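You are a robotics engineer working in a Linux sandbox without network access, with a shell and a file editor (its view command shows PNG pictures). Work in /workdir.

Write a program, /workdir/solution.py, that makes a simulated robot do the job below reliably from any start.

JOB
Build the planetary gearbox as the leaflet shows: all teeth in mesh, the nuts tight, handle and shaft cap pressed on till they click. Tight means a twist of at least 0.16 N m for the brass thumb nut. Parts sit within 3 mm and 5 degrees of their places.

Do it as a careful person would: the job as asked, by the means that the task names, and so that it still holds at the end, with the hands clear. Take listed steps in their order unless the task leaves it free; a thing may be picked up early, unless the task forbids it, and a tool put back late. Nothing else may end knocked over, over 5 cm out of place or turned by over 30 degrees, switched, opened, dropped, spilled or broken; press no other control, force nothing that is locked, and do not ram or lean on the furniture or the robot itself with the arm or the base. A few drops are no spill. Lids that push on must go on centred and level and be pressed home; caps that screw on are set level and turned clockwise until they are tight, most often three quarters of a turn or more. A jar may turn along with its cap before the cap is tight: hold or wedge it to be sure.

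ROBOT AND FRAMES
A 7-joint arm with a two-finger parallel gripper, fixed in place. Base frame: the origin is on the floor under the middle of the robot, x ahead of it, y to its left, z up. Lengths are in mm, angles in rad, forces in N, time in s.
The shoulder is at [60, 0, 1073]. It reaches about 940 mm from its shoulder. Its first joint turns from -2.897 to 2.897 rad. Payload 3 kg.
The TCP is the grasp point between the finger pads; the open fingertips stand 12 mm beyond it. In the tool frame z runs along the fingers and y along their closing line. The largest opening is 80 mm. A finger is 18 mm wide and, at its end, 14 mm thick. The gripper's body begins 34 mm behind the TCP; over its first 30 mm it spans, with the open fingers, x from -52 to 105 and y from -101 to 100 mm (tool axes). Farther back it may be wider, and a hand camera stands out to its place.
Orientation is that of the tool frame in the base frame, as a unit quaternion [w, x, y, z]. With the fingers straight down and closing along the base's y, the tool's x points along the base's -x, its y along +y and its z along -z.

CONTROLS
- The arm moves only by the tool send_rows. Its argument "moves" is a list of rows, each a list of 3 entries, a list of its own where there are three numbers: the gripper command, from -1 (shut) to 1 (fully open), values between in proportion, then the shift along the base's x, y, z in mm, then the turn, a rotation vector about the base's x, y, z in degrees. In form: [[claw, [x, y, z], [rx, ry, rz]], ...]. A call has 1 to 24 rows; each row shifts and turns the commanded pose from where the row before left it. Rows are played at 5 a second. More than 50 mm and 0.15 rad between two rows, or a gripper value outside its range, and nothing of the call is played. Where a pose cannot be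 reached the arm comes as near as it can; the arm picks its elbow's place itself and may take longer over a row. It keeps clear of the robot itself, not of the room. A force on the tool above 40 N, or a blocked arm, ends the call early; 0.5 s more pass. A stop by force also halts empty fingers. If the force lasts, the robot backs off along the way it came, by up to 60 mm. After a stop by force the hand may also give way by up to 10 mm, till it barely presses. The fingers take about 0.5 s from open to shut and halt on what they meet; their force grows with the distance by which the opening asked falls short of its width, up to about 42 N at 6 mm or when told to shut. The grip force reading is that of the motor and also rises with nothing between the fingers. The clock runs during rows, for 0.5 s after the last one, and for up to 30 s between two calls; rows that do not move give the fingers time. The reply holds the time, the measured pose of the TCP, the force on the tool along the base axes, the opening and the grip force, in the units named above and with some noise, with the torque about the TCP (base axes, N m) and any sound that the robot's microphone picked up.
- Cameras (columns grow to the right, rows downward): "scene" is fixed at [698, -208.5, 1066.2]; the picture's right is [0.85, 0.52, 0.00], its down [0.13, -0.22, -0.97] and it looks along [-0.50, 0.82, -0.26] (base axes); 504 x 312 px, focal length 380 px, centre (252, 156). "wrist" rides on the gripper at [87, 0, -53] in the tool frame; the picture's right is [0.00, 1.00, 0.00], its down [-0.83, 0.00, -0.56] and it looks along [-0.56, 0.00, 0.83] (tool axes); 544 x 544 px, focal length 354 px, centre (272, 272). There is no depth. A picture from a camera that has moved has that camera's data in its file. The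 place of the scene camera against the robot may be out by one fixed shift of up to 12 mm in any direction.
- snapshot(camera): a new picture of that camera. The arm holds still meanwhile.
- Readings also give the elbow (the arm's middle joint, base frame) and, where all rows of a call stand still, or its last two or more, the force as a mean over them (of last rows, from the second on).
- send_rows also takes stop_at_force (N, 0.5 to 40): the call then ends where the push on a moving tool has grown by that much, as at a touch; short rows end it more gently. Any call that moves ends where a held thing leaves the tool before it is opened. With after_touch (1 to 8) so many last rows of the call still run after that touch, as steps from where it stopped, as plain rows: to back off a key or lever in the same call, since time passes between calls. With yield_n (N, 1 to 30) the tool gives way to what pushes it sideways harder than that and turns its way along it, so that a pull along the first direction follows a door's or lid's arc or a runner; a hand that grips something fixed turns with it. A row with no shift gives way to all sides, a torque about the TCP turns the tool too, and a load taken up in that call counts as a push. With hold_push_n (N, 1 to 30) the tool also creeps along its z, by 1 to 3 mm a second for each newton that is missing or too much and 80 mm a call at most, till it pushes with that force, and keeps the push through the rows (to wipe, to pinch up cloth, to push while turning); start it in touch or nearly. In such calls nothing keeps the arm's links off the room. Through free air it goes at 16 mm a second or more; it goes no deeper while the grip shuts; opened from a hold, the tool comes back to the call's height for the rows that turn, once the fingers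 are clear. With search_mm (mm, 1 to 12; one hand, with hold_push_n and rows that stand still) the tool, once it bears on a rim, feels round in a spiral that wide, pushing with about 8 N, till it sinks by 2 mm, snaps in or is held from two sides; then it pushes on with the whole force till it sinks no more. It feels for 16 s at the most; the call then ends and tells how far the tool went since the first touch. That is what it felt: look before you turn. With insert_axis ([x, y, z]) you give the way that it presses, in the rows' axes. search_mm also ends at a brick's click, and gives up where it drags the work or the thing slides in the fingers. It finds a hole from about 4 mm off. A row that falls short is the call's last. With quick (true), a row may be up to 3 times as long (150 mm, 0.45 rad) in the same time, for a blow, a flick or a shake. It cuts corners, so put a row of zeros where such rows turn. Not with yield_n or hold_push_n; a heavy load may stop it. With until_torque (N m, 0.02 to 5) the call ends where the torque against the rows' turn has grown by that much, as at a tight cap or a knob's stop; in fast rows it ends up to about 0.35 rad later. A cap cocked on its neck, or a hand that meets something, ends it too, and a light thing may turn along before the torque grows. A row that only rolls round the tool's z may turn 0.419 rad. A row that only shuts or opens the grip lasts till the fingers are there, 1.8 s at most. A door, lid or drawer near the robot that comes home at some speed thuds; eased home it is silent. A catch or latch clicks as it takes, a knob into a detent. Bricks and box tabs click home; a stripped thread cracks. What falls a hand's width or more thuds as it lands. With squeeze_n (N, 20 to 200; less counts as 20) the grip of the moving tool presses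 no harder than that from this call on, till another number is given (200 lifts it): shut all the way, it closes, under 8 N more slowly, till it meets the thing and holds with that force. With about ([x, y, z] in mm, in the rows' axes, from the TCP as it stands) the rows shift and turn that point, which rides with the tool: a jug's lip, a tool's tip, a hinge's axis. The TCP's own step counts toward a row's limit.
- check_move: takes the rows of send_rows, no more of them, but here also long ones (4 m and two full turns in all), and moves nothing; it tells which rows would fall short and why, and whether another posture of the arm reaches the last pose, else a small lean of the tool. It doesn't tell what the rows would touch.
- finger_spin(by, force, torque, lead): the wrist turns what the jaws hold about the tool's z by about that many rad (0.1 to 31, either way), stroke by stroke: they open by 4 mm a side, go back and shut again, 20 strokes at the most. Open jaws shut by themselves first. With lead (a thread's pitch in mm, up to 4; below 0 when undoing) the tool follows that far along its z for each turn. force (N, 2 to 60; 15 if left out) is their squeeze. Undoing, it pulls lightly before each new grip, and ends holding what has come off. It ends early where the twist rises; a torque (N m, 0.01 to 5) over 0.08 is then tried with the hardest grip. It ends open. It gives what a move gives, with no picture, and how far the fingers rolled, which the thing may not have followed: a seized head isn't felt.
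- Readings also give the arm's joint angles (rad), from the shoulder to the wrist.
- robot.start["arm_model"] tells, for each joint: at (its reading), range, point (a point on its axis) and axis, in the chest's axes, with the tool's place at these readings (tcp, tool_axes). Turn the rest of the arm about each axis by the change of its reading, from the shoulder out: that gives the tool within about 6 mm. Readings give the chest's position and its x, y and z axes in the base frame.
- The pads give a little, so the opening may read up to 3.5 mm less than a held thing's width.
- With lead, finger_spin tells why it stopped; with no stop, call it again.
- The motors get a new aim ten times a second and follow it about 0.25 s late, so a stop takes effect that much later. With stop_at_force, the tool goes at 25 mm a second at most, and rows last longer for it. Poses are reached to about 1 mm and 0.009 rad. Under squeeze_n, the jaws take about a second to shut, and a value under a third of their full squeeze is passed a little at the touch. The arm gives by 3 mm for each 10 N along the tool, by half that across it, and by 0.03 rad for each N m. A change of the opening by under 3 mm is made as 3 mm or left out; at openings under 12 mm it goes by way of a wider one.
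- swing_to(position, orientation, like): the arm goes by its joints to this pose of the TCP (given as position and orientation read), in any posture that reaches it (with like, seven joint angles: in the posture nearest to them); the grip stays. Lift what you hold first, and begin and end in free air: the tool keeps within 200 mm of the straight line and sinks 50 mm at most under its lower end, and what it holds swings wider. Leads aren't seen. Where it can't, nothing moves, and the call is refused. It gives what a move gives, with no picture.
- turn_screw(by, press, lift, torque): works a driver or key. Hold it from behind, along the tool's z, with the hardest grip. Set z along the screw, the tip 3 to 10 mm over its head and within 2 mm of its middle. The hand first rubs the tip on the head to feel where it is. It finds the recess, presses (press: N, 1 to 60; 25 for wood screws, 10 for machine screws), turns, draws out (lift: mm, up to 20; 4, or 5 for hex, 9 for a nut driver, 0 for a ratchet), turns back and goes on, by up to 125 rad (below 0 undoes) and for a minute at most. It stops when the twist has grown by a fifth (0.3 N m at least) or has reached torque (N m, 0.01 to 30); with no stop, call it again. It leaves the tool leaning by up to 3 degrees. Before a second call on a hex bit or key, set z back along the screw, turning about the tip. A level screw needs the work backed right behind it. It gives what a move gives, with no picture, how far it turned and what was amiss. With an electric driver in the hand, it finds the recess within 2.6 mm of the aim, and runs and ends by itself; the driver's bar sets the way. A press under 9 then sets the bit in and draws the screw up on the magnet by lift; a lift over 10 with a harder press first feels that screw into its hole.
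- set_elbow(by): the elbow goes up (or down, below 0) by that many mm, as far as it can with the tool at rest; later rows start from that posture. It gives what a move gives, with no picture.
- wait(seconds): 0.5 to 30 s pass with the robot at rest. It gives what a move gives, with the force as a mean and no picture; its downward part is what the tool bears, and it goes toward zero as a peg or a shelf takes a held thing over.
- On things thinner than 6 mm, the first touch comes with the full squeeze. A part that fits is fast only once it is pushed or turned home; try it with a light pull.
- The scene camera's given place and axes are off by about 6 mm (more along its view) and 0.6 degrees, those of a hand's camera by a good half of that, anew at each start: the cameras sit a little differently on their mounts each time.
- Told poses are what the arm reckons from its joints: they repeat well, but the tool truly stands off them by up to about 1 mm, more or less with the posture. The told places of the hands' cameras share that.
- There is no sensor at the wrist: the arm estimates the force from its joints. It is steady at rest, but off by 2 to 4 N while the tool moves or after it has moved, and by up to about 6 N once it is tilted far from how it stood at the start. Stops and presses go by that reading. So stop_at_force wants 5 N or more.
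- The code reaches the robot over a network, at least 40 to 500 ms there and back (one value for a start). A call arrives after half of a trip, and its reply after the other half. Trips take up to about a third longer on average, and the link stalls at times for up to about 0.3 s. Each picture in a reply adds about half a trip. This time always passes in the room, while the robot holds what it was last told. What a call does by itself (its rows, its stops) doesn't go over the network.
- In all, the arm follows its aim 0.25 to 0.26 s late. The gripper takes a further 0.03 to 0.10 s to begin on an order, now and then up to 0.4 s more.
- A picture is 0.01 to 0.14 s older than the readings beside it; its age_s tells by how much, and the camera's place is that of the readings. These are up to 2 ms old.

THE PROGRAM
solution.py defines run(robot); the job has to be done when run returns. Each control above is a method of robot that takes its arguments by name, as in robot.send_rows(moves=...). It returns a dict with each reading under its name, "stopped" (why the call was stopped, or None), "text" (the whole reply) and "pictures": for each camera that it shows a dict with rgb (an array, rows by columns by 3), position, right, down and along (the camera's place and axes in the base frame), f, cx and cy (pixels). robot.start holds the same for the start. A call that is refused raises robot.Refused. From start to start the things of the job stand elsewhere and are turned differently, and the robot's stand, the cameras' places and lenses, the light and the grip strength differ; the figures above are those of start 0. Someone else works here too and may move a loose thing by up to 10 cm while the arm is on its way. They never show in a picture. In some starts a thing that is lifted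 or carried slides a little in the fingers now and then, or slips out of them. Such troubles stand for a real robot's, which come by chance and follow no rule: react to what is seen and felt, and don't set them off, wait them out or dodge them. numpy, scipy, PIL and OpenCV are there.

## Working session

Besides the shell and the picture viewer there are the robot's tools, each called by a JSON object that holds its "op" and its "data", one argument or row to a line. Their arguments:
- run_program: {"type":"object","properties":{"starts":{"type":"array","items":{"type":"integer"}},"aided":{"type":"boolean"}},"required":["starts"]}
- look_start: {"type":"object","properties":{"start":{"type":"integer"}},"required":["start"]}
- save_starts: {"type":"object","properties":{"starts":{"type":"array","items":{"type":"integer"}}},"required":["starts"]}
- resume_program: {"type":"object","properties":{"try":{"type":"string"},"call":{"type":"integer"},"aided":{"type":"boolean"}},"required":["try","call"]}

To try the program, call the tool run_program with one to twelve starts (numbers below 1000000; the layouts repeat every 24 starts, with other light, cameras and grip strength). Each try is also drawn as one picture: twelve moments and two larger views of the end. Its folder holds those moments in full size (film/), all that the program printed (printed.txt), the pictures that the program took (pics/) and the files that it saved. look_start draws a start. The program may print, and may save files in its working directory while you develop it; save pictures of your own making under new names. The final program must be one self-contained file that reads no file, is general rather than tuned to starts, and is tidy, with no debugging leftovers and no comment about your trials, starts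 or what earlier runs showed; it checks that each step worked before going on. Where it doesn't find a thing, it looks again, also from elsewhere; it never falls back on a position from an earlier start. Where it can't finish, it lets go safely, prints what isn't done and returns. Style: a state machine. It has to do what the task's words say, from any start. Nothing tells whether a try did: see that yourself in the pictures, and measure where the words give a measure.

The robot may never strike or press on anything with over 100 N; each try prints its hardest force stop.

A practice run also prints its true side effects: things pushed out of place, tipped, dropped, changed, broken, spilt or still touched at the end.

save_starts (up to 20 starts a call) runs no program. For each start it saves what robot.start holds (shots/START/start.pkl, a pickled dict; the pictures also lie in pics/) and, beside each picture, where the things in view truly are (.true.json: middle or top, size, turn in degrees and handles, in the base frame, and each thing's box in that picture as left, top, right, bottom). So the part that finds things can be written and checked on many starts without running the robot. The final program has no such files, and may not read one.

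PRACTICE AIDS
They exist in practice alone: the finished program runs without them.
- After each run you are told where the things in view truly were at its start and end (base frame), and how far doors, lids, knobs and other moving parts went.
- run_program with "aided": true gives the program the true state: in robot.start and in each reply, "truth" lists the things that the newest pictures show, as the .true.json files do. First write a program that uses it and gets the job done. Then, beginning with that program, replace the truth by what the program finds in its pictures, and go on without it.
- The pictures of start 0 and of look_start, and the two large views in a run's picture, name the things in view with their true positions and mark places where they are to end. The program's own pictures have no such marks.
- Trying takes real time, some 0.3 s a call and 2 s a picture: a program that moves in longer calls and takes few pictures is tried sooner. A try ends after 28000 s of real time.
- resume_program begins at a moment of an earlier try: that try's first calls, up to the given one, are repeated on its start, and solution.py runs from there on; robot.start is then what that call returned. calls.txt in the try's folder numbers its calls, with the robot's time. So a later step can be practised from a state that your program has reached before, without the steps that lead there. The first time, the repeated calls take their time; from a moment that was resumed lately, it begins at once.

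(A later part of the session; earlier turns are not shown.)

```bash
cd /workdir; cat dev/m6_plan.py; cat dev/m5_arm.py
```

```text
# ----------------------------------------------------------------------------------------------
# The gearbox: the leaflet's steps, and where everything on the foot now stands.
# ----------------------------------------------------------------------------------------------

class Step:
    """A part's seat in the foot's frame. Entry is the height at which the part first meets what it goes onto.

    The seat lies at a radius and an angle from the axis, counted from the host part if it rides on one.
    The part's own turn is its phase, and ratio times the carrier's angle.
    """

    def __init__(self, name, height, entry, radius=0.0, angle=0.0, host=None, ratio=0, phase=0.0):
        self.kind, self.height, self.entry = KINDS[name], height, entry
        self.radius, self.angle, self.host, self.ratio, self.phase = radius, angle, host, ratio, phase

    @property
    def depth(self):
        return self.entry - self.height


class Gearbox:
    """The foot and the parts that are seated on it.

    The carrier is loose on the shaft. Its tip points to the side that is down and is as long as the tilt.
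    """

    def __init__(self, foot=np.eye(4)):
        self.foot, self.table = foot, foot[2, 3]
        self.angle, self.tip, self.done = 60.0, np.zeros(3), 0
        self.carrier = Step("carrier", 20, 86, ratio=1)
        self.sun = Step("sun", 26, 86, ratio=4, phase=30)
        self.crank = Step("crank", 63.8, 76, ratio=4)
        self.steps = [
            Step("collar", 12, 86), self.carrier,
            *(Step("bearing", 26, 44, PIN_RADIUS, a, self.carrier) for a in THIRDS),
            Step("ring", 26, 73),
            *(Step("planet", 26, 44, PIN_RADIUS, a, self.carrier, -2, 15) for a in THIRDS),
            self.sun,
            *(Step("sleeve", 40, 73, POST_RADIUS, a) for a in THIRDS),
            Step("bridge", 54, 76),
            *(Step("nut", 62, 73, POST_RADIUS, a) for a in THIRDS),
            self.crank, Step("cap", 76.8, 86), Step("handle", 74, 87.5, CRANK_RADIUS, 0, self.crank)]

    @property
    def step(self):
        return self.steps[min(self.done, len(self.steps) - 1)]

    @property
    def seated(self):
        return self.steps[:self.done]

    def seat(self, step, twist=0.0):
        host = step.host.phase + step.host.ratio * self.angle if step.host else 0
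        base = self.rocked(self.tip) if self.carrier in (step, step.host) else self.foot
        return base @ shift(polar(step.radius, step.angle + host, step.height)) @ turn("z", step.phase + step.ratio * self.angle + twist)

    def rocked(self, tip):
        """The foot's frame, rocked over the collar's edge as the carrier is at a tip."""
        pivot = 11 * tip / max(np.linalg.norm(tip), 1) + 24 * UP
        return self.foot @ shift(pivot) @ nudge(np.r_[0, 0, 0, np.cross(UP, tip)]) @ shift(-pivot)

    def motion(self, tip, turned=0.0):
        """What moves all that rides on the carrier when it takes another tip and turns."""
        return self.foot @ turn("z", turned) @ inverse(self.foot) @ self.rocked(tip) @ inverse(self.rocked(self.tip))

    def pressed_tip(self):
        """The carrier's tip while the next part is pushed on: under a bearing, its arm lies on the foot."""
        return polar(13.2, self.angle + self.step.angle) if self.step.kind.shape is BEARING else self.tip

    def twists(self):
        """The turns at which the next part fits its seat, each with a cost where it differs from the leaflet's picture."""
        step = self.step
        if step is self.carrier:
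            return [(twist, 25 * (twist % 120 > 0)) for twist in range(0, 360, 30)]
        if step is self.sun:
            return [(twist, 3 * (twist % 60 > 0)) for twist in range(0, 360, 30)]
        if step is self.crank:
            step.phase = self.sun.phase
            return [(twist, 0.15 * abs(self.crank_offset(twist))) for twist in range(0, 360, 60)]
        return [(twist, 0) for twist in range(0, 360, step.kind.period or 15)]

    def crank_offset(self, twist=0.0):
        """The angle from the nearest arm of the bridge to the crank's pin."""
        return wrap(self.crank.phase + self.crank.ratio * self.angle + twist, 120)

    def bodies(self):
        return [(FOOT, self.foot)] + [(step.kind.shape, self.seat(step)) for step in self.seated]

    def add(self, pose):
        """Notes that the next part is seated, at this pose."""
        step = self.step
        twist = yaw_of(inverse(self.seat(step)) @ pose)
        if step is self.carrier:
            self.angle += wrap(twist, 120)
        elif step.ratio:
            step.phase += twist
        if step is self.sun:
            self.tip = 0 * UP
        self.done += 1

    def reopen(self, step):
        """Makes a step that was taken for done the next one again."""
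        self.steps.remove(step)
        self.done -= 1
        self.steps.insert(self.done, step)

    @property
    def state(self):
        return self.foot, self.angle, self.tip, [(step, step.phase) for step in self.steps]

    @state.setter
    def state(self, state):
        self.foot, self.angle, self.tip, phases = state
        for step, phase in phases:
            step.phase = phase

    def measure(self, views, others=()):
        """Fits the foot and what turns on it to the views, searching wider if need be. Tells whether they were found."""
        before = self.state
        if np.linalg.norm(self.tip) > 2:
            self._take_best([(self.angle + a, size * unit(self.tip), self.crank.phase) for a in (-3, 0, 3) for size in range(0, 15, 2)],
                            (CARRIER,), views, others)
        fits = [(self._fit(views, others), self.state)]
        if fits[0][0] < 0.44:
            self.state = before
            self._find_turns(views, others)
            fits.append((self._fit(views, others) - 0.02, self.state))
        share, state = max(fits, key=lambda item: item[0])
        self.state = state if share > 0.3 else before
        return share > 0.3

    def recount(self, views, begun):
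        """Makes sure which of the carrier's pins are the ones that bear their part already."""
        step = self.step
        taken = [other.angle for other in self.steps[:self.done + begun] if other.kind is step.kind]
        if step.host is self.carrier and 0 < len(taken) < 3:
            others = [body for body in self.bodies() if body[0] is not step.kind.shape]
            pins = {other.angle: evidence(step.kind.shape, self.seat(other), views, others) for other in self.steps if other.kind is step.kind}
            note("PINS", taken, {a: round(v) for a, v in pins.items()})  # dev
            self.angle += wrap(max(THIRDS, key=lambda third: sum(pins[(a + third) % 360] for a in taken) - 25 * (third > 0)))

    def measure_hexagon(self, views):
        """Finds the turn of the sun from its hexagon alone. Tells whether it shows clearly."""
        others = [body for body in self.bodies() if body[0] is not SUN]
        pose, _ = best_of(HEXAGON, [self.seat(self.sun, a) for a in range(-30, 30, 3)], grid(0.5, 0.5), views, others)
        pose, share = fit(HEXAGON, pose, views, [0.3, 0.3, 0.3, 0.1, 0.1, 3], others, 3)
        note("HEXAGON", difference(pose, self.seat(self.sun)), share); mark(views[-1], "hex", others + [(HEXAGON, pose)])  # dev
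        if share > 0.4:
            self.sun.phase += yaw_of(inverse(self.seat(self.sun)) @ pose)
        return share > 0.4

    def _fit(self, views, others):
        """Gives the share of the turning parts' edges that was found. Once the sun is in, the gears only hide things."""
        closed = self.sun in self.seated
        shown = [step for step in self.seated if not closed or not (step.ratio or step.host) or step is self.crank]
        gears = [step for step in shown if step.ratio and step is not self.carrier]
        others = [*others, *((step.kind.shape, self.seat(step)) for step in self.seated if step not in shown)]
        foot, angle, tip, phases = shift(0, 0, self.table - self.foot[2, 3]) @ self.foot, self.angle, self.tip, [step.phase for step in gears]

        def bodies(value):
            self.foot, self.angle, self.tip = moved(foot, value[:6]), angle + value[6], tip + np.r_[value[7:9], 0]
            for step, phase, change in zip(gears, phases, value[9:]):
                step.phase = phase + change
            return [(FOOT, self.foot)] + [(step.kind.shape, self.seat(step)) for step in shown]
        sigma = [1.5, 1.5, 0.15, 0.02, 0.02, 0.7] + ([0.001] * 3 if closed else [2, 1, 1]) + [3] * len(gears)
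        value, shares, counts = fit_bodies(bodies, sigma, views, others, 6, 350)
        turning = [k + 1 for k, step in enumerate(shown) if step.ratio and counts[k + 1] > 60]
        bodies(value)
        note("BOX", value.round(2), shares.round(2), "angle", round(self.angle, 1), "tip", self.tip)  # dev
        return min(shares[0], np.average(shares[turning], weights=counts[turning]) if turning else 1)

    def _find_turns(self, views, others):
        """Looks over a wider range for the foot's place, the carrier's turn and tip and the crank's turn."""
        turns = [self.foot @ turn("z", a) for a in range(-6, 7, 2)]
        self.foot, _ = best_of(FOOT, turns, grid(8, 1), views, [*self.bodies()[1:], *others])
        if self.carrier in self.seated and self.sun not in self.seated:
            tips = [polar(size, a) for size in (3.5, 7.5) for a in range(0, 360, 30)]
            self._take_best([(self.angle + a, 0 * UP, self.crank.phase) for a in range(-60, 60, 2)]
                            + [(self.angle + a, tip, self.crank.phase) for a in (-4, 0, 4) for tip in tips], (CARRIER, PLANET), views, others)
        if self.crank in self.seated:
            self._take_best([(self.angle, self.tip, self.crank.phase + a) for a in range(-180, 180, 3)], (CRANK,), views, others)

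    def _take_best(self, turns, shapes, views, others):
        """Takes that carrier's angle, tip and crank's phase of those offered at which the shapes show best."""
        def score(offer):
            self.angle, self.tip, self.crank.phase = offer
            bodies = self.bodies()
            return sum(scan(shape, [pose], grid(0.6, 0.6), views, [*bodies[:k], *bodies[k + 1:], *others])
                       for k, (shape, pose) in enumerate(bodies) if shape in shapes).max()
        score(max(turns, key=score))


# ----------------------------------------------------------------------------------------------
# Room for the hand.
# ----------------------------------------------------------------------------------------------

BODY_BOXES = np.array([
    [(-20, -101, -48), (20, 101, -32)], [(-32, -101, -140), (32, 101, -48)], [(-53, -30, -140), (-30, 30, -41)],
    [(70, -18, -140), (110, 18, -36)], [(0, -18, -140), (70, 18, -62)], [(-60, -60, -300), (60, 60, -140)]], float)


def finger_boxes(opening):
    """The fingers as boxes in the tool frame, each from its low corner to its high one."""
    half, boxes = opening / 2, []
    for width, thickness, z0, z1 in ((9, 14, -6, FINGERTIP), (10.5, 22, -18, -6), (10.5, 32, -34, -18)):
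        boxes += [[(-width, half, z0), (width, half + thickness, z1)], [(-width, -half - thickness, z0), (width, -half, z1)]]
    return np.array(boxes, float)


def hand_boxes(opening):
    return np.vstack([BODY_BOXES, finger_boxes(opening)])


def box_round(shape, pose):
    points = apply(pose, shape.cloud)
    return np.array([[points.min(0), points.max(0)]])


def underside(tool, boxes):
    """The height of the boxes' lowest corner."""
    return float(tool[2, 3] + np.minimum(boxes[:, 0] * tool[2, :3], boxes[:, 1] * tool[2, :3]).sum(1).min())


def overlap(tool, boxes, points, margin):
    """How far the tool has to rise for its boxes, widened by a margin, to stand above all the points."""
    points = points[(points[:, 2] > underside(tool, boxes) - 25) & (np.abs(points[:, :2] - tool[:2, 3]).max(1) < 280)]
    local, up = apply(inverse(tool), points), tool[2, :3] + 1e-9
    worst = -25.0
    for low, high in boxes:
        a, b = (low - [margin, margin, 0] - local) / up, (high + [margin, margin, 0] - local) / up
        enter, leave = np.minimum(a, b).max(1), np.maximum(a, b).min(1)
        worst = max(worst, np.max(-enter[enter < leave], initial=worst))
    return float(worst)


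def cloud(bodies):
    return np.vstack([np.zeros((0, 3))] + [apply(pose, shape.cloud) for shape, pose in bodies])


def grasps(kind, pose):
    """Poses of the tool that hold a part, each with the part's width there."""
    for (point, yaw, width), lean in itertools.product(kind.grips, (0, 8, -8, 15, -15, 22, -22, -30)):
        tool = pose @ shift(0, 0, 9 * abs(np.sin(np.radians(lean)))) @ hand(point, yaw, lean) @ shift(0, 0, -FINGERTIP)
        if tool[2, 2] < -0.8 and abs(tool[2, 1]) < 0.35:
            yield tool, width
    if kind.period <= 60 and tilt_of(pose) > 25:
        yield from lying_grasps(kind.shape, pose)


def lying_grasps(shape, pose):
    """Grasps on a round part that lies on its side or its head: across its axis, or else by its two ends."""
    heading, ways = bearing_of(pose[:3, 2]), []
    for height in shape.top * np.array([0.5, 0.65]):
        band = shape.cloud[np.abs(shape.cloud[:, 2] - height) < 11]
        headings = range(0, 360, 20) if tilt_of(pose) > 165 else (heading, heading + 180)
        ways += [(height, yaw, 2 * np.hypot(band[:, 0], band[:, 1]).max()) for yaw in headings]
    if abs(tilt_of(pose) - 90) < 12:
        ways += [(shape.top / 2, heading + side, shape.top) for side in (90, -90)]
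    for (height, yaw, width), lean in itertools.product(ways, (-49, -44, -38, -25, -12, 0, 15, 23)):
        point = apply(pose, [0, 0, height])
        tool = hand(point, yaw, lean) @ shift(0, 0, -4)
        tool = shift(0, 0, max(0, lowest(shape, pose) + 1.5 - underside(tool, finger_boxes(20)))) @ tool
        x, _, z = apply(inverse(tool), point)
        if abs(x) < 7.5 and z < 10.5:
            yield tool, width


def edge_grasps(kind, pose):
    """The same grasps with the part near an edge of the pads, for where room is short."""
    for (tool, width), (across, back) in itertools.product(grasps(kind, pose), ((0, 0), (4.5, 0), (-4.5, 0), (0, -3))):
        tool = tool @ shift(across, 0, back)
        if underside(tool, finger_boxes(20)) > lowest(kind.shape, pose) - 0.5:
            yield tool, width


# ----------------------------------------------------------------------------------------------
# The arm.
# ----------------------------------------------------------------------------------------------

FINGERS_DOWN = np.diag([-1.0, 1.0, -1.0, 1.0])
FINGERTIP = 12.0


def hand(position, yaw, lean=0.0):
    """A pose of the tool whose camera looks toward yaw, with the fingers leant that way."""
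    return shift(position) @ turn("z", yaw) @ turn("y", -lean) @ FINGERS_DOWN


class Arm:
    """Moves the tool between poses and keeps the newest readings."""

    def __init__(self, robot):
        self.robot, self.camera = robot, Camera()
        self.shoulder = np.add(robot.start["chest position"], robot.start["arm_model"]["point"][0])
        self._read(robot.start)
        self.aim, self.opening, self.sounds = self.pose, 80.0, ""

    def _read(self, reply):
        self.reply, self.pose = reply, shift(reply["position"])
        self.pose[:3, :3] = Rotation.from_quat(np.roll(reply["orientation"], -1)).as_matrix()
        self.gap = reply["finger_gap"]

    def call(self, control, **arguments):
        """Uses a control that leaves the tool where it sees fit."""
        self._read(getattr(self.robot, control)(**arguments))
        note(control, {k: v for k, v in arguments.items() if k != "moves"}, brief(self.reply))  # dev
        self.sounds += " ".join(line for line in self.reply["text"].splitlines() if line.startswith("heard"))
        self.aim = self.pose
        return self.reply

    def look(self):
        return keep(View(self.robot.snapshot(camera="wrist")["pictures"]["wrist"], self.camera, self.gap))

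    def play(self, poses, **options):
        """Sends the tool through the poses. Tells whether it came to the last one unhindered."""
        for first in range(0, len(poses), 24):
            chunk = poses[first:first + 24]
            steps = [difference(pose, before) for before, pose in zip([self.aim] + chunk, chunk)]
            self.call("send_rows", moves=[[self.opening / 40 - 1, s[:3].tolist(), s[3:].tolist()] for s in steps], **options)
            error = difference(chunk[-1], self.pose)
            note("   miss", error.round(2))  # dev
            if self.reply["stopped"] or np.linalg.norm(error[:3]) > 8 or np.linalg.norm(error[3:]) > 3:
                return False
            self.aim = chunk[-1]
        return True

    def line(self, goal, stride=30.0, **options):
        """Goes straight to a near pose."""
        step = difference(goal, self.aim)
        count = int(max(np.linalg.norm(step[:3]) / stride, np.linalg.norm(step[3:]) / 6)) + 1
        return self.play([moved(self.aim, step * (k + 1) / count) for k in range(count)], **options)

    def trim(self, goal, stride=30.0, **options):
        """Like line, but makes up for the distance by which the tool now stands off its aim."""
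        return self.line(moved(self.aim, difference(goal, self.pose)), stride, **options)

    def rise(self, height, stride=25.0, **options):
        return self.line(shift(0, 0, height) @ self.aim, stride, **options)

    def grip(self, opening):
        self.opening = float(np.clip(opening, 0, 80))
        return self.play([self.aim])

    def push(self, force, seconds, direction):
        """Pushes with a steady force, giving way sideways. A push of a few newtons eases off after a hard one."""
        still = [[self.opening / 40 - 1, [0, 0, 0], [0, 0, 0]]] * round(5 * seconds)
        self.call("send_rows", moves=still, hold_push_n=force, yield_n=2, insert_axis=list(map(float, direction)))

    def feel(self, force, direction):
        """Feels round in a spiral for the hole or the pin, pushes on and eases off."""
        still = [[self.opening / 40 - 1, [0, 0, 0], [0, 0, 0]]] * 2
        self.call("send_rows", moves=still, hold_push_n=force, search_mm=3, insert_axis=list(map(float, direction)))
        self.push(4, 1.2, direction)

    def roll(self, pose, start, end, opening):
        """Sets the fingers, then rolls the tool at the wrist's full speed between two angles that count from a pose."""
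        self.opening = opening
        return self.play([self.aim] + [pose @ turn("z", a) for a in np.linspace(start, end, int(abs(end - start) / 23.5) + 2)])

    def twist(self):
        """The torque on the resting tool against a clockwise turn, in N m."""
        aim, first = self.aim, self.reply["ft_torque"][2]
        second, self.aim = self.call("wait", seconds=0.5)["ft_torque"][2], aim
        return (first + 2 * second) / 3

    def bearing(self, point):
        return bearing_of(point - self.shoulder)

    def range(self, point):
        return apart(point, self.shoulder)

    def around(self, distance, bearing, height):
        return np.r_[self.shoulder[:2], 0] + polar(distance, bearing, height)

    def posture(self, pose):
        """A pose as range, bearing, height, the wrist's roll and the tool's lean."""
        position = pose[:3, 3]
        local = turn("z", -self.bearing(position)) @ pose
        lean = swing(-UP, local[:3, 2])
        roll = yaw_of(nudge(np.r_[0, 0, 0, -lean]) @ local @ FINGERS_DOWN)
        return np.r_[self.range(position), self.bearing(position), position[2], 45 + wrap(roll - 45), lean[:2]]

    def pose_of(self, posture):
        return (shift(self.around(*posture[:3])) @ turn("z", posture[1]) @ nudge(np.r_[0, 0, 0, posture[4:], 0])
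                @ hand(np.zeros(3), posture[3]))

    def slack(self, pose):
        """How many mm the arm has to spare at a pose, and how many degrees of the wrist's roll."""
        wrist = apply(pose, [0, 0, -207]) - self.shoulder
        along = wrist @ pose[:3, 2]
        across = np.linalg.norm(wrist - along * pose[:3, 2])
        return 719 - np.hypot(along, across - 88), 164 - abs(self.posture(pose)[3] - 45)

    def within_reach(self, pose, spare=6):
        """The pose, drawn in toward the shoulder as far as the arm needs it."""
        inward = shift(polar(-2, self.bearing(pose[:3, 3])))
        while self.slack(pose)[0] < spare and self.range(pose[:3, 3]) > 400:
            pose = inward @ pose
        return pose

    def route(self, start, goal):
        """Poses that lead round the shoulder from one pose to another, close enough to be rows."""
        a, b = self.posture(start), self.posture(goal)
        change = np.abs(b - a)
        length = np.hypot(np.hypot(change[0], change[2]), np.radians(change[1]) * max(a[0], b[0]))
        angle = np.hypot(abs(b[1] + b[3] - a[1] - a[3]), np.linalg.norm(change[4:])) + 0.5 * change[1]
        count = int(max(length / 32, angle / 7.5)) + 1
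        return [self.pose_of(a + (b - a) * k / count) for k in range(count + 1)]

    def follow(self, corners):
        """Goes through the poses, with more put in where they lie too far apart."""
        poses = []
        for a, b in zip([self.aim] + corners, corners):
            step = difference(b, a)
            count = int(np.ceil(max(np.linalg.norm(step[:3]) / 36, np.linalg.norm(step[3:]) / 8) - 0.001))
            poses += [moved(a, step * (k + 1) / count) for k in range(count)]
        return self.play(poses)
```

```bash
cd /workdir; cat dev/m4_vision.py; cat dev/m4b_search.py
```

```text
# ----------------------------------------------------------------------------------------------
# Vision: pictures of the hand camera, and poses fitted to the edges in them.
# ----------------------------------------------------------------------------------------------

GAMMA, DARK = 2.2, 3.4
NOMINAL_MOUNT = shift(86.7, 0, -53.4) @ turn("y", -34.2) @ turn("z", 90)


class Camera:
    """Where a camera truly sits on the tool, and the colour that the grey table has in it."""

    def __init__(self):
        self.mount = NOMINAL_MOUNT.copy()
        self.white = np.full(3, 128.0)


class View:
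    """One picture of the hand camera, with the tool's pose, opening and load at that time."""

    def __init__(self, picture, camera, gap):
        self.rgb = np.array(picture["rgb"], np.uint8)
        self.camera, self.gap = camera, gap
        self.focal = picture["f"]
        self.centre = np.array([picture["cx"], picture["cy"]]) - 0.5
        told = shift(picture["position"])
        told[:3, :3] = Rotation.from_matrix(np.c_[picture["right"], picture["down"], picture["along"]]).as_matrix()
        self.tool = told @ inverse(NOMINAL_MOUNT)
        self.free, self.load = self._mask_fingers(), []

    @property
    def eye(self):
        return self.tool @ self.camera.mount

    def pixels(self, local):
        """Projects points that are given in the camera's frame."""
        return self.centre + self.focal * local[..., :2] / np.maximum(local[..., 2:], 1.0)

    def project(self, points):
        return self.pixels(apply(inverse(self.eye), points))

    def rays(self, pixels):
        flat = (np.asarray(pixels, float) - self.centre) / self.focal
        return unit(np.c_[flat, np.ones(len(flat))] @ self.eye[:3, :3].T)

    def inside(self, pixels, margin=3):
        return np.all((pixels > margin) & (pixels < np.array(self.rgb.shape[1::-1]) - 1 - margin), -1)

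    def read(self, pixels, image=None):
        """Interpolates the picture, or an image of the same size, at any array of pixels."""
        image = self.rgb if image is None else image
        flat = np.asarray(pixels, np.float32).reshape(-1, 2)
        count = len(flat)
        flat = np.vstack([flat, np.zeros((1024 - count % 1024, 2), np.float32)]).reshape(-1, 1024, 2)
        values = cv2.remap(image, flat, None, cv2.INTER_LINEAR, borderMode=cv2.BORDER_REPLICATE)
        return values.reshape((-1,) + image.shape[2:])[:count].reshape(np.shape(pixels)[:-1] + image.shape[2:])

    def contrast(self, pixels, normal):
        """How clear a step the picture has at the pixels, along the normals, from 0 to 1."""
        across, down = (self.read(pixels, image) for image in self._slopes())
        wanted = np.sum((across * normal[..., :1] + down * normal[..., 1:]) ** 2, -1)
        total = np.sum(across ** 2 + down ** 2, -1)
        return wanted ** 2 / ((total + 1e-9) * (total + 0.06 ** 2))

    def _softened(self):
        return cv2.GaussianBlur(self.rgb.astype(np.float32), (0, 0), 0.8)

    @functools.lru_cache(maxsize=4)
    def _slopes(self):
        soft = self._softened()
        scale = 0.5 * (soft + soft.mean(2, keepdims=True)) + 25
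        return [cv2.Sobel(soft, cv2.CV_32F, dx, 1 - dx) / 8 / scale for dx in (1, 0)]

    @functools.lru_cache(maxsize=4)
    def light(self):
        """The picture with its values in proportion to the light."""
        return (255 * (np.arange(256, dtype=np.float32) / 255) ** GAMMA)[self.rgb]

    @functools.lru_cache(maxsize=14)
    def _colours(self):
        """Hue, saturation and brightness of each pixel, as against the table."""
        soft = self._softened()
        red, green, blue = np.log(soft / self.camera.white.astype(np.float32) + 0.06).transpose(2, 0, 1)
        brightness = np.minimum(np.maximum(red, np.maximum(green, blue)), 0.8)
        brightness[(soft.min(2) > 225) & (self.camera.white.max() < 200)] = 1
        return np.array([np.degrees(np.arctan2(blue - green, red - green)), np.hypot(blue - green, red - green), brightness], np.float16)

    @functools.lru_cache(maxsize=40)
    def painted(self, paint):
        """How well each pixel agrees with a paint, from 0 to 255."""
        return (255 * paint(*self._colours().astype(np.float32))).astype(np.uint8)

    def fingers(self):
        return [] if self.gap is None else [(FINGER, self.tool @ place) for place in finger_places(self.gap)]

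    def _mask_fingers(self):
        free = np.zeros(self.rgb.shape[:2], np.uint8)
        free[2:-2, 2:-2] = 255
        for shape, pose in self.fingers():
            for outline, z0, z1, _ in shape.prisms:
                corners = np.vstack([np.c_[outline, np.full(len(outline), z)] for z in (z0, z1)])
                cv2.fillConvexPoly(free, cv2.convexHull(self.project(apply(pose, corners)).astype(np.int32)), 0)
        return cv2.erode(free, np.ones((5, 5), np.uint8))

    def shows(self, points):
        """Tells which points are in the picture and not behind the fingers."""
        local = apply(inverse(self.eye), points)
        return (self.read(self.pixels(local), self.free) > 127) & (local[..., 2] > 20)

    def sees(self, points, bodies):
        """Tells which points (base frame) are in the picture and not hidden by any of the bodies."""
        local = apply(inverse(self.eye), points)
        seen = self.inside(self.pixels(local)) & (local[:, 2] > 20)
        for shape, pose in bodies:
            rays = unit(self.eye[:3, 3] - points[seen]) @ pose[:3, :3]
            seen[seen] = ~shape.meets(apply(inverse(pose), points[seen]), rays)
        return seen


class Outline:
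    """Samples of a body's edges in one view, and the steps in the picture that lie near them."""

    STEP = 0.5

    def __init__(self, view, pose, point, tangent, reach):
        self.view, self.point, self.reach = view, point, reach
        self.start = view.project(apply(pose, point))
        along = unit(view.project(apply(pose, point + 0.1 * tangent)) - self.start)
        self.normal = along[:, ::-1] * [1, -1]
        if reach:
            self._find_steps(along)

    @classmethod
    def of(cls, view, shape, pose, others=(), reach=5.0, most=500):
        """The outline made of those edges of a shape that the view shows. Edges seen against the shape itself weigh less."""
        sight = unit(apply(inverse(pose), view.eye[:3, 3]) - shape.point)
        first, second = np.sum(shape.first * sight, 1), np.sum(shape.second * sight, 1)
        index = np.nonzero((first * second <= 0) | (shape.sharp & (first > 0.15) & (second > 0.15)))[0]
        index = index[view.inside(view.project(apply(pose, shape.point[index])))]
        index = index[::1 + len(index) // (3 * most)]
        outside = shape.point[index] + 0.45 * unit(shape.first[index] + shape.second[index])
        index = index[view.sees(apply(pose, outside), [(shape, pose), *others, *view.fingers(), *view.load])]
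        index = index[::1 + len(index) // most]
        outline = cls(view, pose, shape.point[index], shape.tangent[index], reach)
        outside = shape.point[index] + 0.45 * unit(shape.first[index] + shape.second[index])
        outline.weight = np.where(shape.meets(outside, -sight[index]), 0.4, 1.0)
        return outline

    def _find_steps(self, along):
        offsets = np.arange(-self.reach - 3, self.reach + 3.01, self.STEP)
        line = self.start[:, None] + self.normal[:, None] * offsets[:, None]
        profile = sum(self.view.read(line + along[:, None] * side, self.view.light()) for side in (-1.2, 0, 1.2)) / 3
        slope = ndimage.gaussian_filter1d(profile, 0.8 / self.STEP, axis=1, order=1, mode="nearest") / self.STEP
        middle = np.abs(offsets) < 3.1
        scale = 0.5 * (profile[:, middle].mean(1) + profile[:, middle].mean((1, 2))[:, None]) + DARK
        strength = np.linalg.norm(slope / scale[:, None], axis=2) / GAMMA
        left, here, right = strength[:, :-2], strength[:, 1:-1], strength[:, 2:]
        peak = (here > left) & (here >= right) & (np.abs(offsets[1:-1]) <= self.reach)
        exact = offsets[1:-1] + self.STEP * 0.5 * (left - right) / np.minimum(left - 2 * here + right, -1e-9)
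        best = np.argsort(-here * peak, 1)[:, :5]
        self.offset = np.take_along_axis(exact * peak, best, 1)
        self.strength = np.take_along_axis(here * peak, best, 1)

    def travel(self, pose, eye=None):
        """How far each edge sample has moved along its normal at another pose."""
        eye = self.view.eye if eye is None else eye
        return np.sum((self.view.pixels(apply(inverse(eye) @ pose, self.point)) - self.start) * self.normal, 1)

    def match(self, travel, spread):
        """Picks a step for each sample. Gives the distances to them and how far each is trusted."""
        miss = self.offset - travel[:, None]
        merit = self.strength ** 2 / (self.strength ** 2 + 0.07 ** 2) * np.exp(-0.5 * (miss / spread) ** 2)
        pick = np.argmax(merit * self.strength ** 0.5, 1)[:, None]
        return np.take_along_axis(miss, pick, 1)[:, 0], np.take_along_axis(merit, pick, 1)[:, 0]


def adjust(outlines, travels, sigma, spreads, value=None):
    """Robust least squares over a vector whose prior is zero; travels(value) moves the outlines."""
    sigma = np.asarray(sigma, float)
    value = np.zeros(len(sigma)) if value is None else value.copy()
    now = np.concatenate(travels(value))
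    slopes = np.array([(np.concatenate(travels(value + 0.01 * e)) - now) / 0.01 for e in np.eye(len(sigma))]).T
    for spread in spreads:
        matches = [outline.match(travel, spread) for outline, travel in zip(outlines, travels(value))]
        miss, trust = (np.concatenate([m[i] for m in matches]) for i in range(2))
        normal = (slopes.T * trust) @ slopes + np.diag(sigma ** -2.0)
        value += np.linalg.solve(normal, slopes.T @ (trust * miss) - value / sigma ** 2)
    return value


def fit_bodies(bodies, sigma, views, others=(), reach=5.0, most=500):
    """Fits the vector by which bodies(vector) places shapes. Gives it, and how much of each shape's edges was found."""
    value = np.zeros(len(sigma))
    for spread in (reach / 2, (reach / 2 + 0.7) / 2.5, 0.7):
        now = bodies(value)
        pairs = [(k, Outline.of(view, *now[k], [*now[:k], *now[k + 1:], *others], max(2.5, 2 * spread), most))
                 for k in range(len(now)) for view in views]

        def travels(vector):
            placed = bodies(vector)
            return [outline.travel(placed[k][1]) for k, outline in pairs]
        value = adjust([outline for _, outline in pairs], travels, sigma, spread * np.array([1.3, 1.1, 1, 0.9]), value)
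    found = np.zeros((len(now), 2))
    for (k, outline), travel in zip(pairs, travels(value)):
        found[k] += outline.match(travel, 0.8)[1] @ outline.weight, outline.weight.sum()
    return value, found[:, 0] / np.maximum(found[:, 1], 25), found[:, 1]


def fit(shape, pose, views, sigma, others=(), reach=5.0, axes=np.eye(4)):
    """Refines one pose, with sigma given in the axes named. Gives it with the share of its edges that was found."""
    def placed(step):
        return moved(pose, np.r_[axes[:3, :3] @ step[:3], axes[:3, :3] @ step[3:]])
    step, shares, _ = fit_bodies(lambda vector: [(shape, placed(vector))], sigma, views, others, reach)
    return placed(step), float(shares[0])


def evidence(shape, pose, views, others=()):
    """How much the views speak for a shape at a pose, or against it. What they do not show counts for nothing."""
    _, shares, counts = fit_bodies(lambda vector: [(shape, shift(vector) @ pose)], [0.4] * 3, views, others, 3)
    return (shares[0] - 0.38) * counts[0]


def scan(shape, poses, shifts, views, others=(), most=120):
    """Scores each of the poses under each of the shifts by the contrast along its edges."""
    scores = np.zeros((len(poses), len(shifts)))
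    for score, pose in zip(scores, poses):
        count = 0
        for view in views:
            outline = Outline.of(view, shape, pose, others, 0, most)
            pixels = view.project(apply(pose, outline.point) + shifts[:, None])
            score += (view.contrast(pixels, outline.normal) * view.inside(pixels)).sum(1)
            count += len(outline.point)
        score /= max(count, 20)
    return scores


def grid(reach, step):
    """Level shifts on a square grid, within a circle."""
    line = np.arange(-np.ceil(reach / step), np.ceil(reach / step) + 1) * step
    shifts = np.array([(x, y, 0) for x in line for y in line])
    return shifts[np.linalg.norm(shifts, axis=1) <= reach + step / 2]


def best_of(shape, poses, shifts, views, others=()):
    scores = scan(shape, poses, shifts, views, others)
    i, k = np.unravel_index(np.argmax(scores), scores.shape)
    return shift(shifts[k]) @ poses[i], float(scores[i, k])


def sight_fingers(camera, views):
    """Finds roughly where the camera sits from where the fingers show in the views."""
    best = np.zeros(3)
    for reach, step in ((13, 1.0), (1, 0.25)):
        line = np.arange(-reach, reach + 0.01, step)
        shifts = best + np.array(list(itertools.product(line, line, line)))
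        scores = -0.002 * np.sum(shifts ** 2, 1)
        for view in views:
            point, tangent = (values[::2] for values in finger_edges(view.gap))
            pixels = view.pixels(apply(inverse(NOMINAL_MOUNT), point - shifts[:, None]))
            normal = Outline(view, view.tool, point, tangent, 0).normal
            scores += view.contrast(pixels, normal).sum(1) / len(views)
        best = shifts[np.argmax(scores)]
    camera.mount = shift(best) @ NOMINAL_MOUNT


def calibrate(camera, views, foot):
    """Fits the camera's mount to the fingers and to the foot seen from several sides. Gives the foot's pose."""
    sigma = [5, 5, 1, 0.1, 0.1, 3] + [5, 5, 5, 0.5, 0.5, 0.5]
    start, value = foot, np.r_[np.zeros(6), difference(camera.mount, NOMINAL_MOUNT)]
    for spread in (4, 3, 2, 1.5, 1, 0.7, 0.7):
        bodies = [Outline.of(view, FOOT, foot, (), max(3, 2 * spread)) for view in views]
        fingers = [Outline(view, view.tool, *finger_edges(view.gap), 3) for view in views]

        def travels(v):
            mount = moved(NOMINAL_MOUNT, v[6:])
            return ([o.travel(moved(start, v[:6]), o.view.tool @ mount) for o in bodies]
                    + [o.travel(o.view.tool, o.view.tool @ mount) for o in fingers])
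        value = adjust(bodies + fingers, travels, sigma, [spread] * 4, value)
        foot, camera.mount = moved(start, value[:6]), moved(NOMINAL_MOUNT, value[6:])
    return foot


# ----------------------------------------------------------------------------------------------
# Search: colour proposes places, a swarm of poses closes in on each, and the edges decide.
# ----------------------------------------------------------------------------------------------

def plan_view(paint, views, centre, radius, height, step=2.0):
    """A level grid of points round a centre, and how much of a paint the views show on each."""
    line = np.arange(-radius, radius + 1, step)
    ground = np.dstack([*np.meshgrid(centre[0] + line, centre[1] + line), np.full((len(line),) * 2, height)])
    total, weight = np.zeros(ground.shape[:2]), np.full(ground.shape[:2], 1e-14)
    for view in views:
        local = apply(inverse(view.eye), ground)
        pixels = view.pixels(local)
        trust = view.read(pixels, view.free) * (local[..., 2] > 20) / np.sum(local ** 2, 2) ** 2
        total += view.read(pixels, view.painted(paint)) / 255 * trust
        weight += trust
    return ground, total / weight


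def propose(kind, views, centre, radius, heights):
    """Points near a centre, at any of the heights, where a part's paint gathers; the likeliest first."""
    grounds, covers = zip(*(plan_view(kind.paint, views, centre, radius, height) for height in heights))
    responses = np.array([cv2.filter2D(cover, -1, kind.template) for cover in covers])
    best, layer = responses.max(0), responses.argmax(0)
    peaks = np.argwhere((best == ndimage.maximum_filter(best, int(kind.shape.radius / 2) * 2 + 1)) & (best > 0.05))
    return [grounds[layer[peak]][peak] for peak in sorted(map(tuple, peaks), key=lambda peak: -best[peak])]


def colour_score(kind, poses, views):
    """For each pose: the paint on the part's faces less the paint just outside its contour."""
    rotation, origin = poses[:, :3, :3].astype(np.float32), poses[:, None, :3, 3].astype(np.float32)
    sums = np.zeros((4, len(poses)))
    for view in views:
        back = inverse(view.eye).astype(np.float32)
        turned, offset = (back[:3, :3] @ rotation).transpose(0, 2, 1), origin @ back[:3, :3].T + back[:3, 3]
        eye = -offset @ turned.transpose(0, 2, 1)
        sight = unit(eye - kind.shape.middle).astype(np.float32)[:, 0]
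        facing = np.maximum(sight @ kind.outward.T, 0)
        contour = (sight @ kind.first.T) * (sight @ kind.second.T) < 0.02
        outside = kind.first + kind.second
        outside = unit(outside - (sight @ outside.T)[..., None] * sight[:, None])
        for row, points, weight in ((0, kind.skin, facing), (2, kind.rim + 2.2 * outside, contour)):
            pixels = view.pixels(points.astype(np.float32) @ turned + offset)
            weight = weight * (view.read(pixels, view.free) > 127)
            sums[row] += np.sum(view.read(pixels, view.painted(kind.paint)) * weight, 1) / 255
            sums[row + 1] += np.sum(weight, 1)
    return sums[0] / (sums[1] + 3) - sums[2] / (sums[3] + 3)


def scatter(poses, middle, distance, angles, chance):
    """The poses, each shifted and turned about the part's middle at random."""
    count = len(poses)
    spin = Rotation.from_rotvec(chance.normal(size=(count, 3)) * angles, degrees=True)
    result = poses.copy()
    result[:, :3, :3] = spin.as_matrix() @ poses[:, :3, :3]
    result[:, :3, 3] += (poses[:, :3, :3] - result[:, :3, :3]) @ middle + chance.normal(size=(count, 3)) * distance
    return result


def swarm(kind, views, point, low, high):
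    """The pose near a point, tilted from low to high, that best explains the part's paint, and its score."""
    chance, shape = np.random.default_rng(0), kind.shape
    count = 600 if kind.period or high > low else 200
    angles = np.c_[chance.uniform(0, 360, count), chance.uniform(low, high, count), chance.uniform(0, 360, count)]
    poses = np.tile(np.eye(4), (count, 1, 1))
    poses[:, :3, :3] = Rotation.from_euler("ZYZ", angles, degrees=True).as_matrix()
    poses[:, :3, 3] = point - poses[:, :3, :3] @ shape.middle + chance.normal(size=(count, 3)) * (3 + shape.radius / 20)
    for size, kept in ((4, 24), (3, 20), (2.2, 14), (1.6, 10), (1.2, 6), (0.8, 4), (0.5, 3)):
        best = poses[np.argsort(-colour_score(kind, poses, views))[:kept]]
        angles = np.degrees(size / shape.reach) * np.array([high > low, high > low, 1])
        poses = np.vstack([best, scatter(np.repeat(best, 160 // kept, 0), shape.middle, size * 0.7, angles, chance)])
    scores = colour_score(kind, poses, views)
    return float(scores.max()), poses[np.argmax(scores)]


def nearest_views(views, point, count=3):
    """The views that show a point best."""
    views = [view for view in views if view.shows(point)]
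    return sorted(views, key=lambda v: np.linalg.norm(v.eye[:3, 3] - point) * (1 + np.sum((v.project(point) / v.centre - 1) ** 4)))[:count]


def lowest(shape, pose):
    return float(apply(pose, shape.point[shape.sharp])[:, 2].min())


def sharpen(kind, pose, views, others, free):
    """Brings a rough pose onto the edges: first its place and turn, then all that is free."""
    shape = kind.shape
    shifts = (grid(2.4, 1.2)[:, None] + np.outer([-4, -2, 0, 2, 4], UP)).reshape(-1, 3)
    angles = {30: range(0, 30, 5), 60: range(0, 60, 5)}.get(kind.period, range(0, 120, 2) if shape is RING else [0])
    if len(angles) > 1:
        pose, _ = best_of(shape, [pose @ turn("z", a) for a in angles], shifts[::3], views[:2], others)
    pose, _ = best_of(shape, [pose], shifts, views, others)
    tilt = 6 if free else 0.3
    return fit(shape, pose, views, [2, 2, 2, tilt, tilt, 6], others, 3.5)


def tidied(kind, pose):
    """The same part's pose with the needless freedom taken out: right way up, and its y axis level if it is round."""
    if kind.reversible and tilt_of(pose) > 90:
        pose = pose @ shift(2 * kind.shape.middle) @ turn("x", 180)
    if not kind.period and tilt_of(pose) > 1:
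        pose = pose @ turn("z", bearing_of(pose[2, :2]))
    return pose


def oriented(kind, pose, views, others):
    """The pose, or for a nut the overturned one if the views show its boss at the other end."""
    if kind.shape is NUT:
        ends = pose, tidied(kind, pose @ shift(0, 0, 15.6) @ turn("x", 180))
        return max(ends, key=lambda end: evidence(NUT, end, views, others))
    return pose


def recognise(kind, views, point, others, tumbled=False):
    """The best pose of a part near a point, and the share of its edges that the views show there."""
    attitudes = [(0, 0), (3, 28)]
    if kind.period <= 60:
        attitudes += [(90, 90)] + [(180, 180)] * (tumbled and not kind.reversible) + [(25, 90), (90, 170)] * tumbled
    elif tumbled:
        attitudes += [(25, 60)]
    best = 0.0, None, 0.0
    for low, high in attitudes:
        colour, pose = swarm(kind, views, point, low, high)
        if colour > 0.22:
            pose, share = sharpen(kind, pose, views, others, high > low)
            merit = share - 0.05 * (high > low) - 0.02 * (low > 0)
            if merit > best[0] and colour_score(kind, pose[None], views)[0] > 0.15:
                best = merit, oriented(kind, tidied(kind, pose), views, others), share
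        if best[0] > 0.66 and not tumbled and kind.shape is not HANDLE or colour < 0.15 and not tumbled:
            break
    return best[1], best[2]


def hollowness(view, pose, height):
    """How much darker a part's end face is in its middle than near its rim."""
    middle, rim = (view.read(view.project(apply(pose, [polar(r, a, height) for r in radii for a in range(0, 360, 30)])))
                   for radii in ((0.8, 1.8), (5.2, 6.0)))
    return float(np.log((np.median(rim.mean(1)) + 5) / (np.median(middle.mean(1)) + 5)))
```

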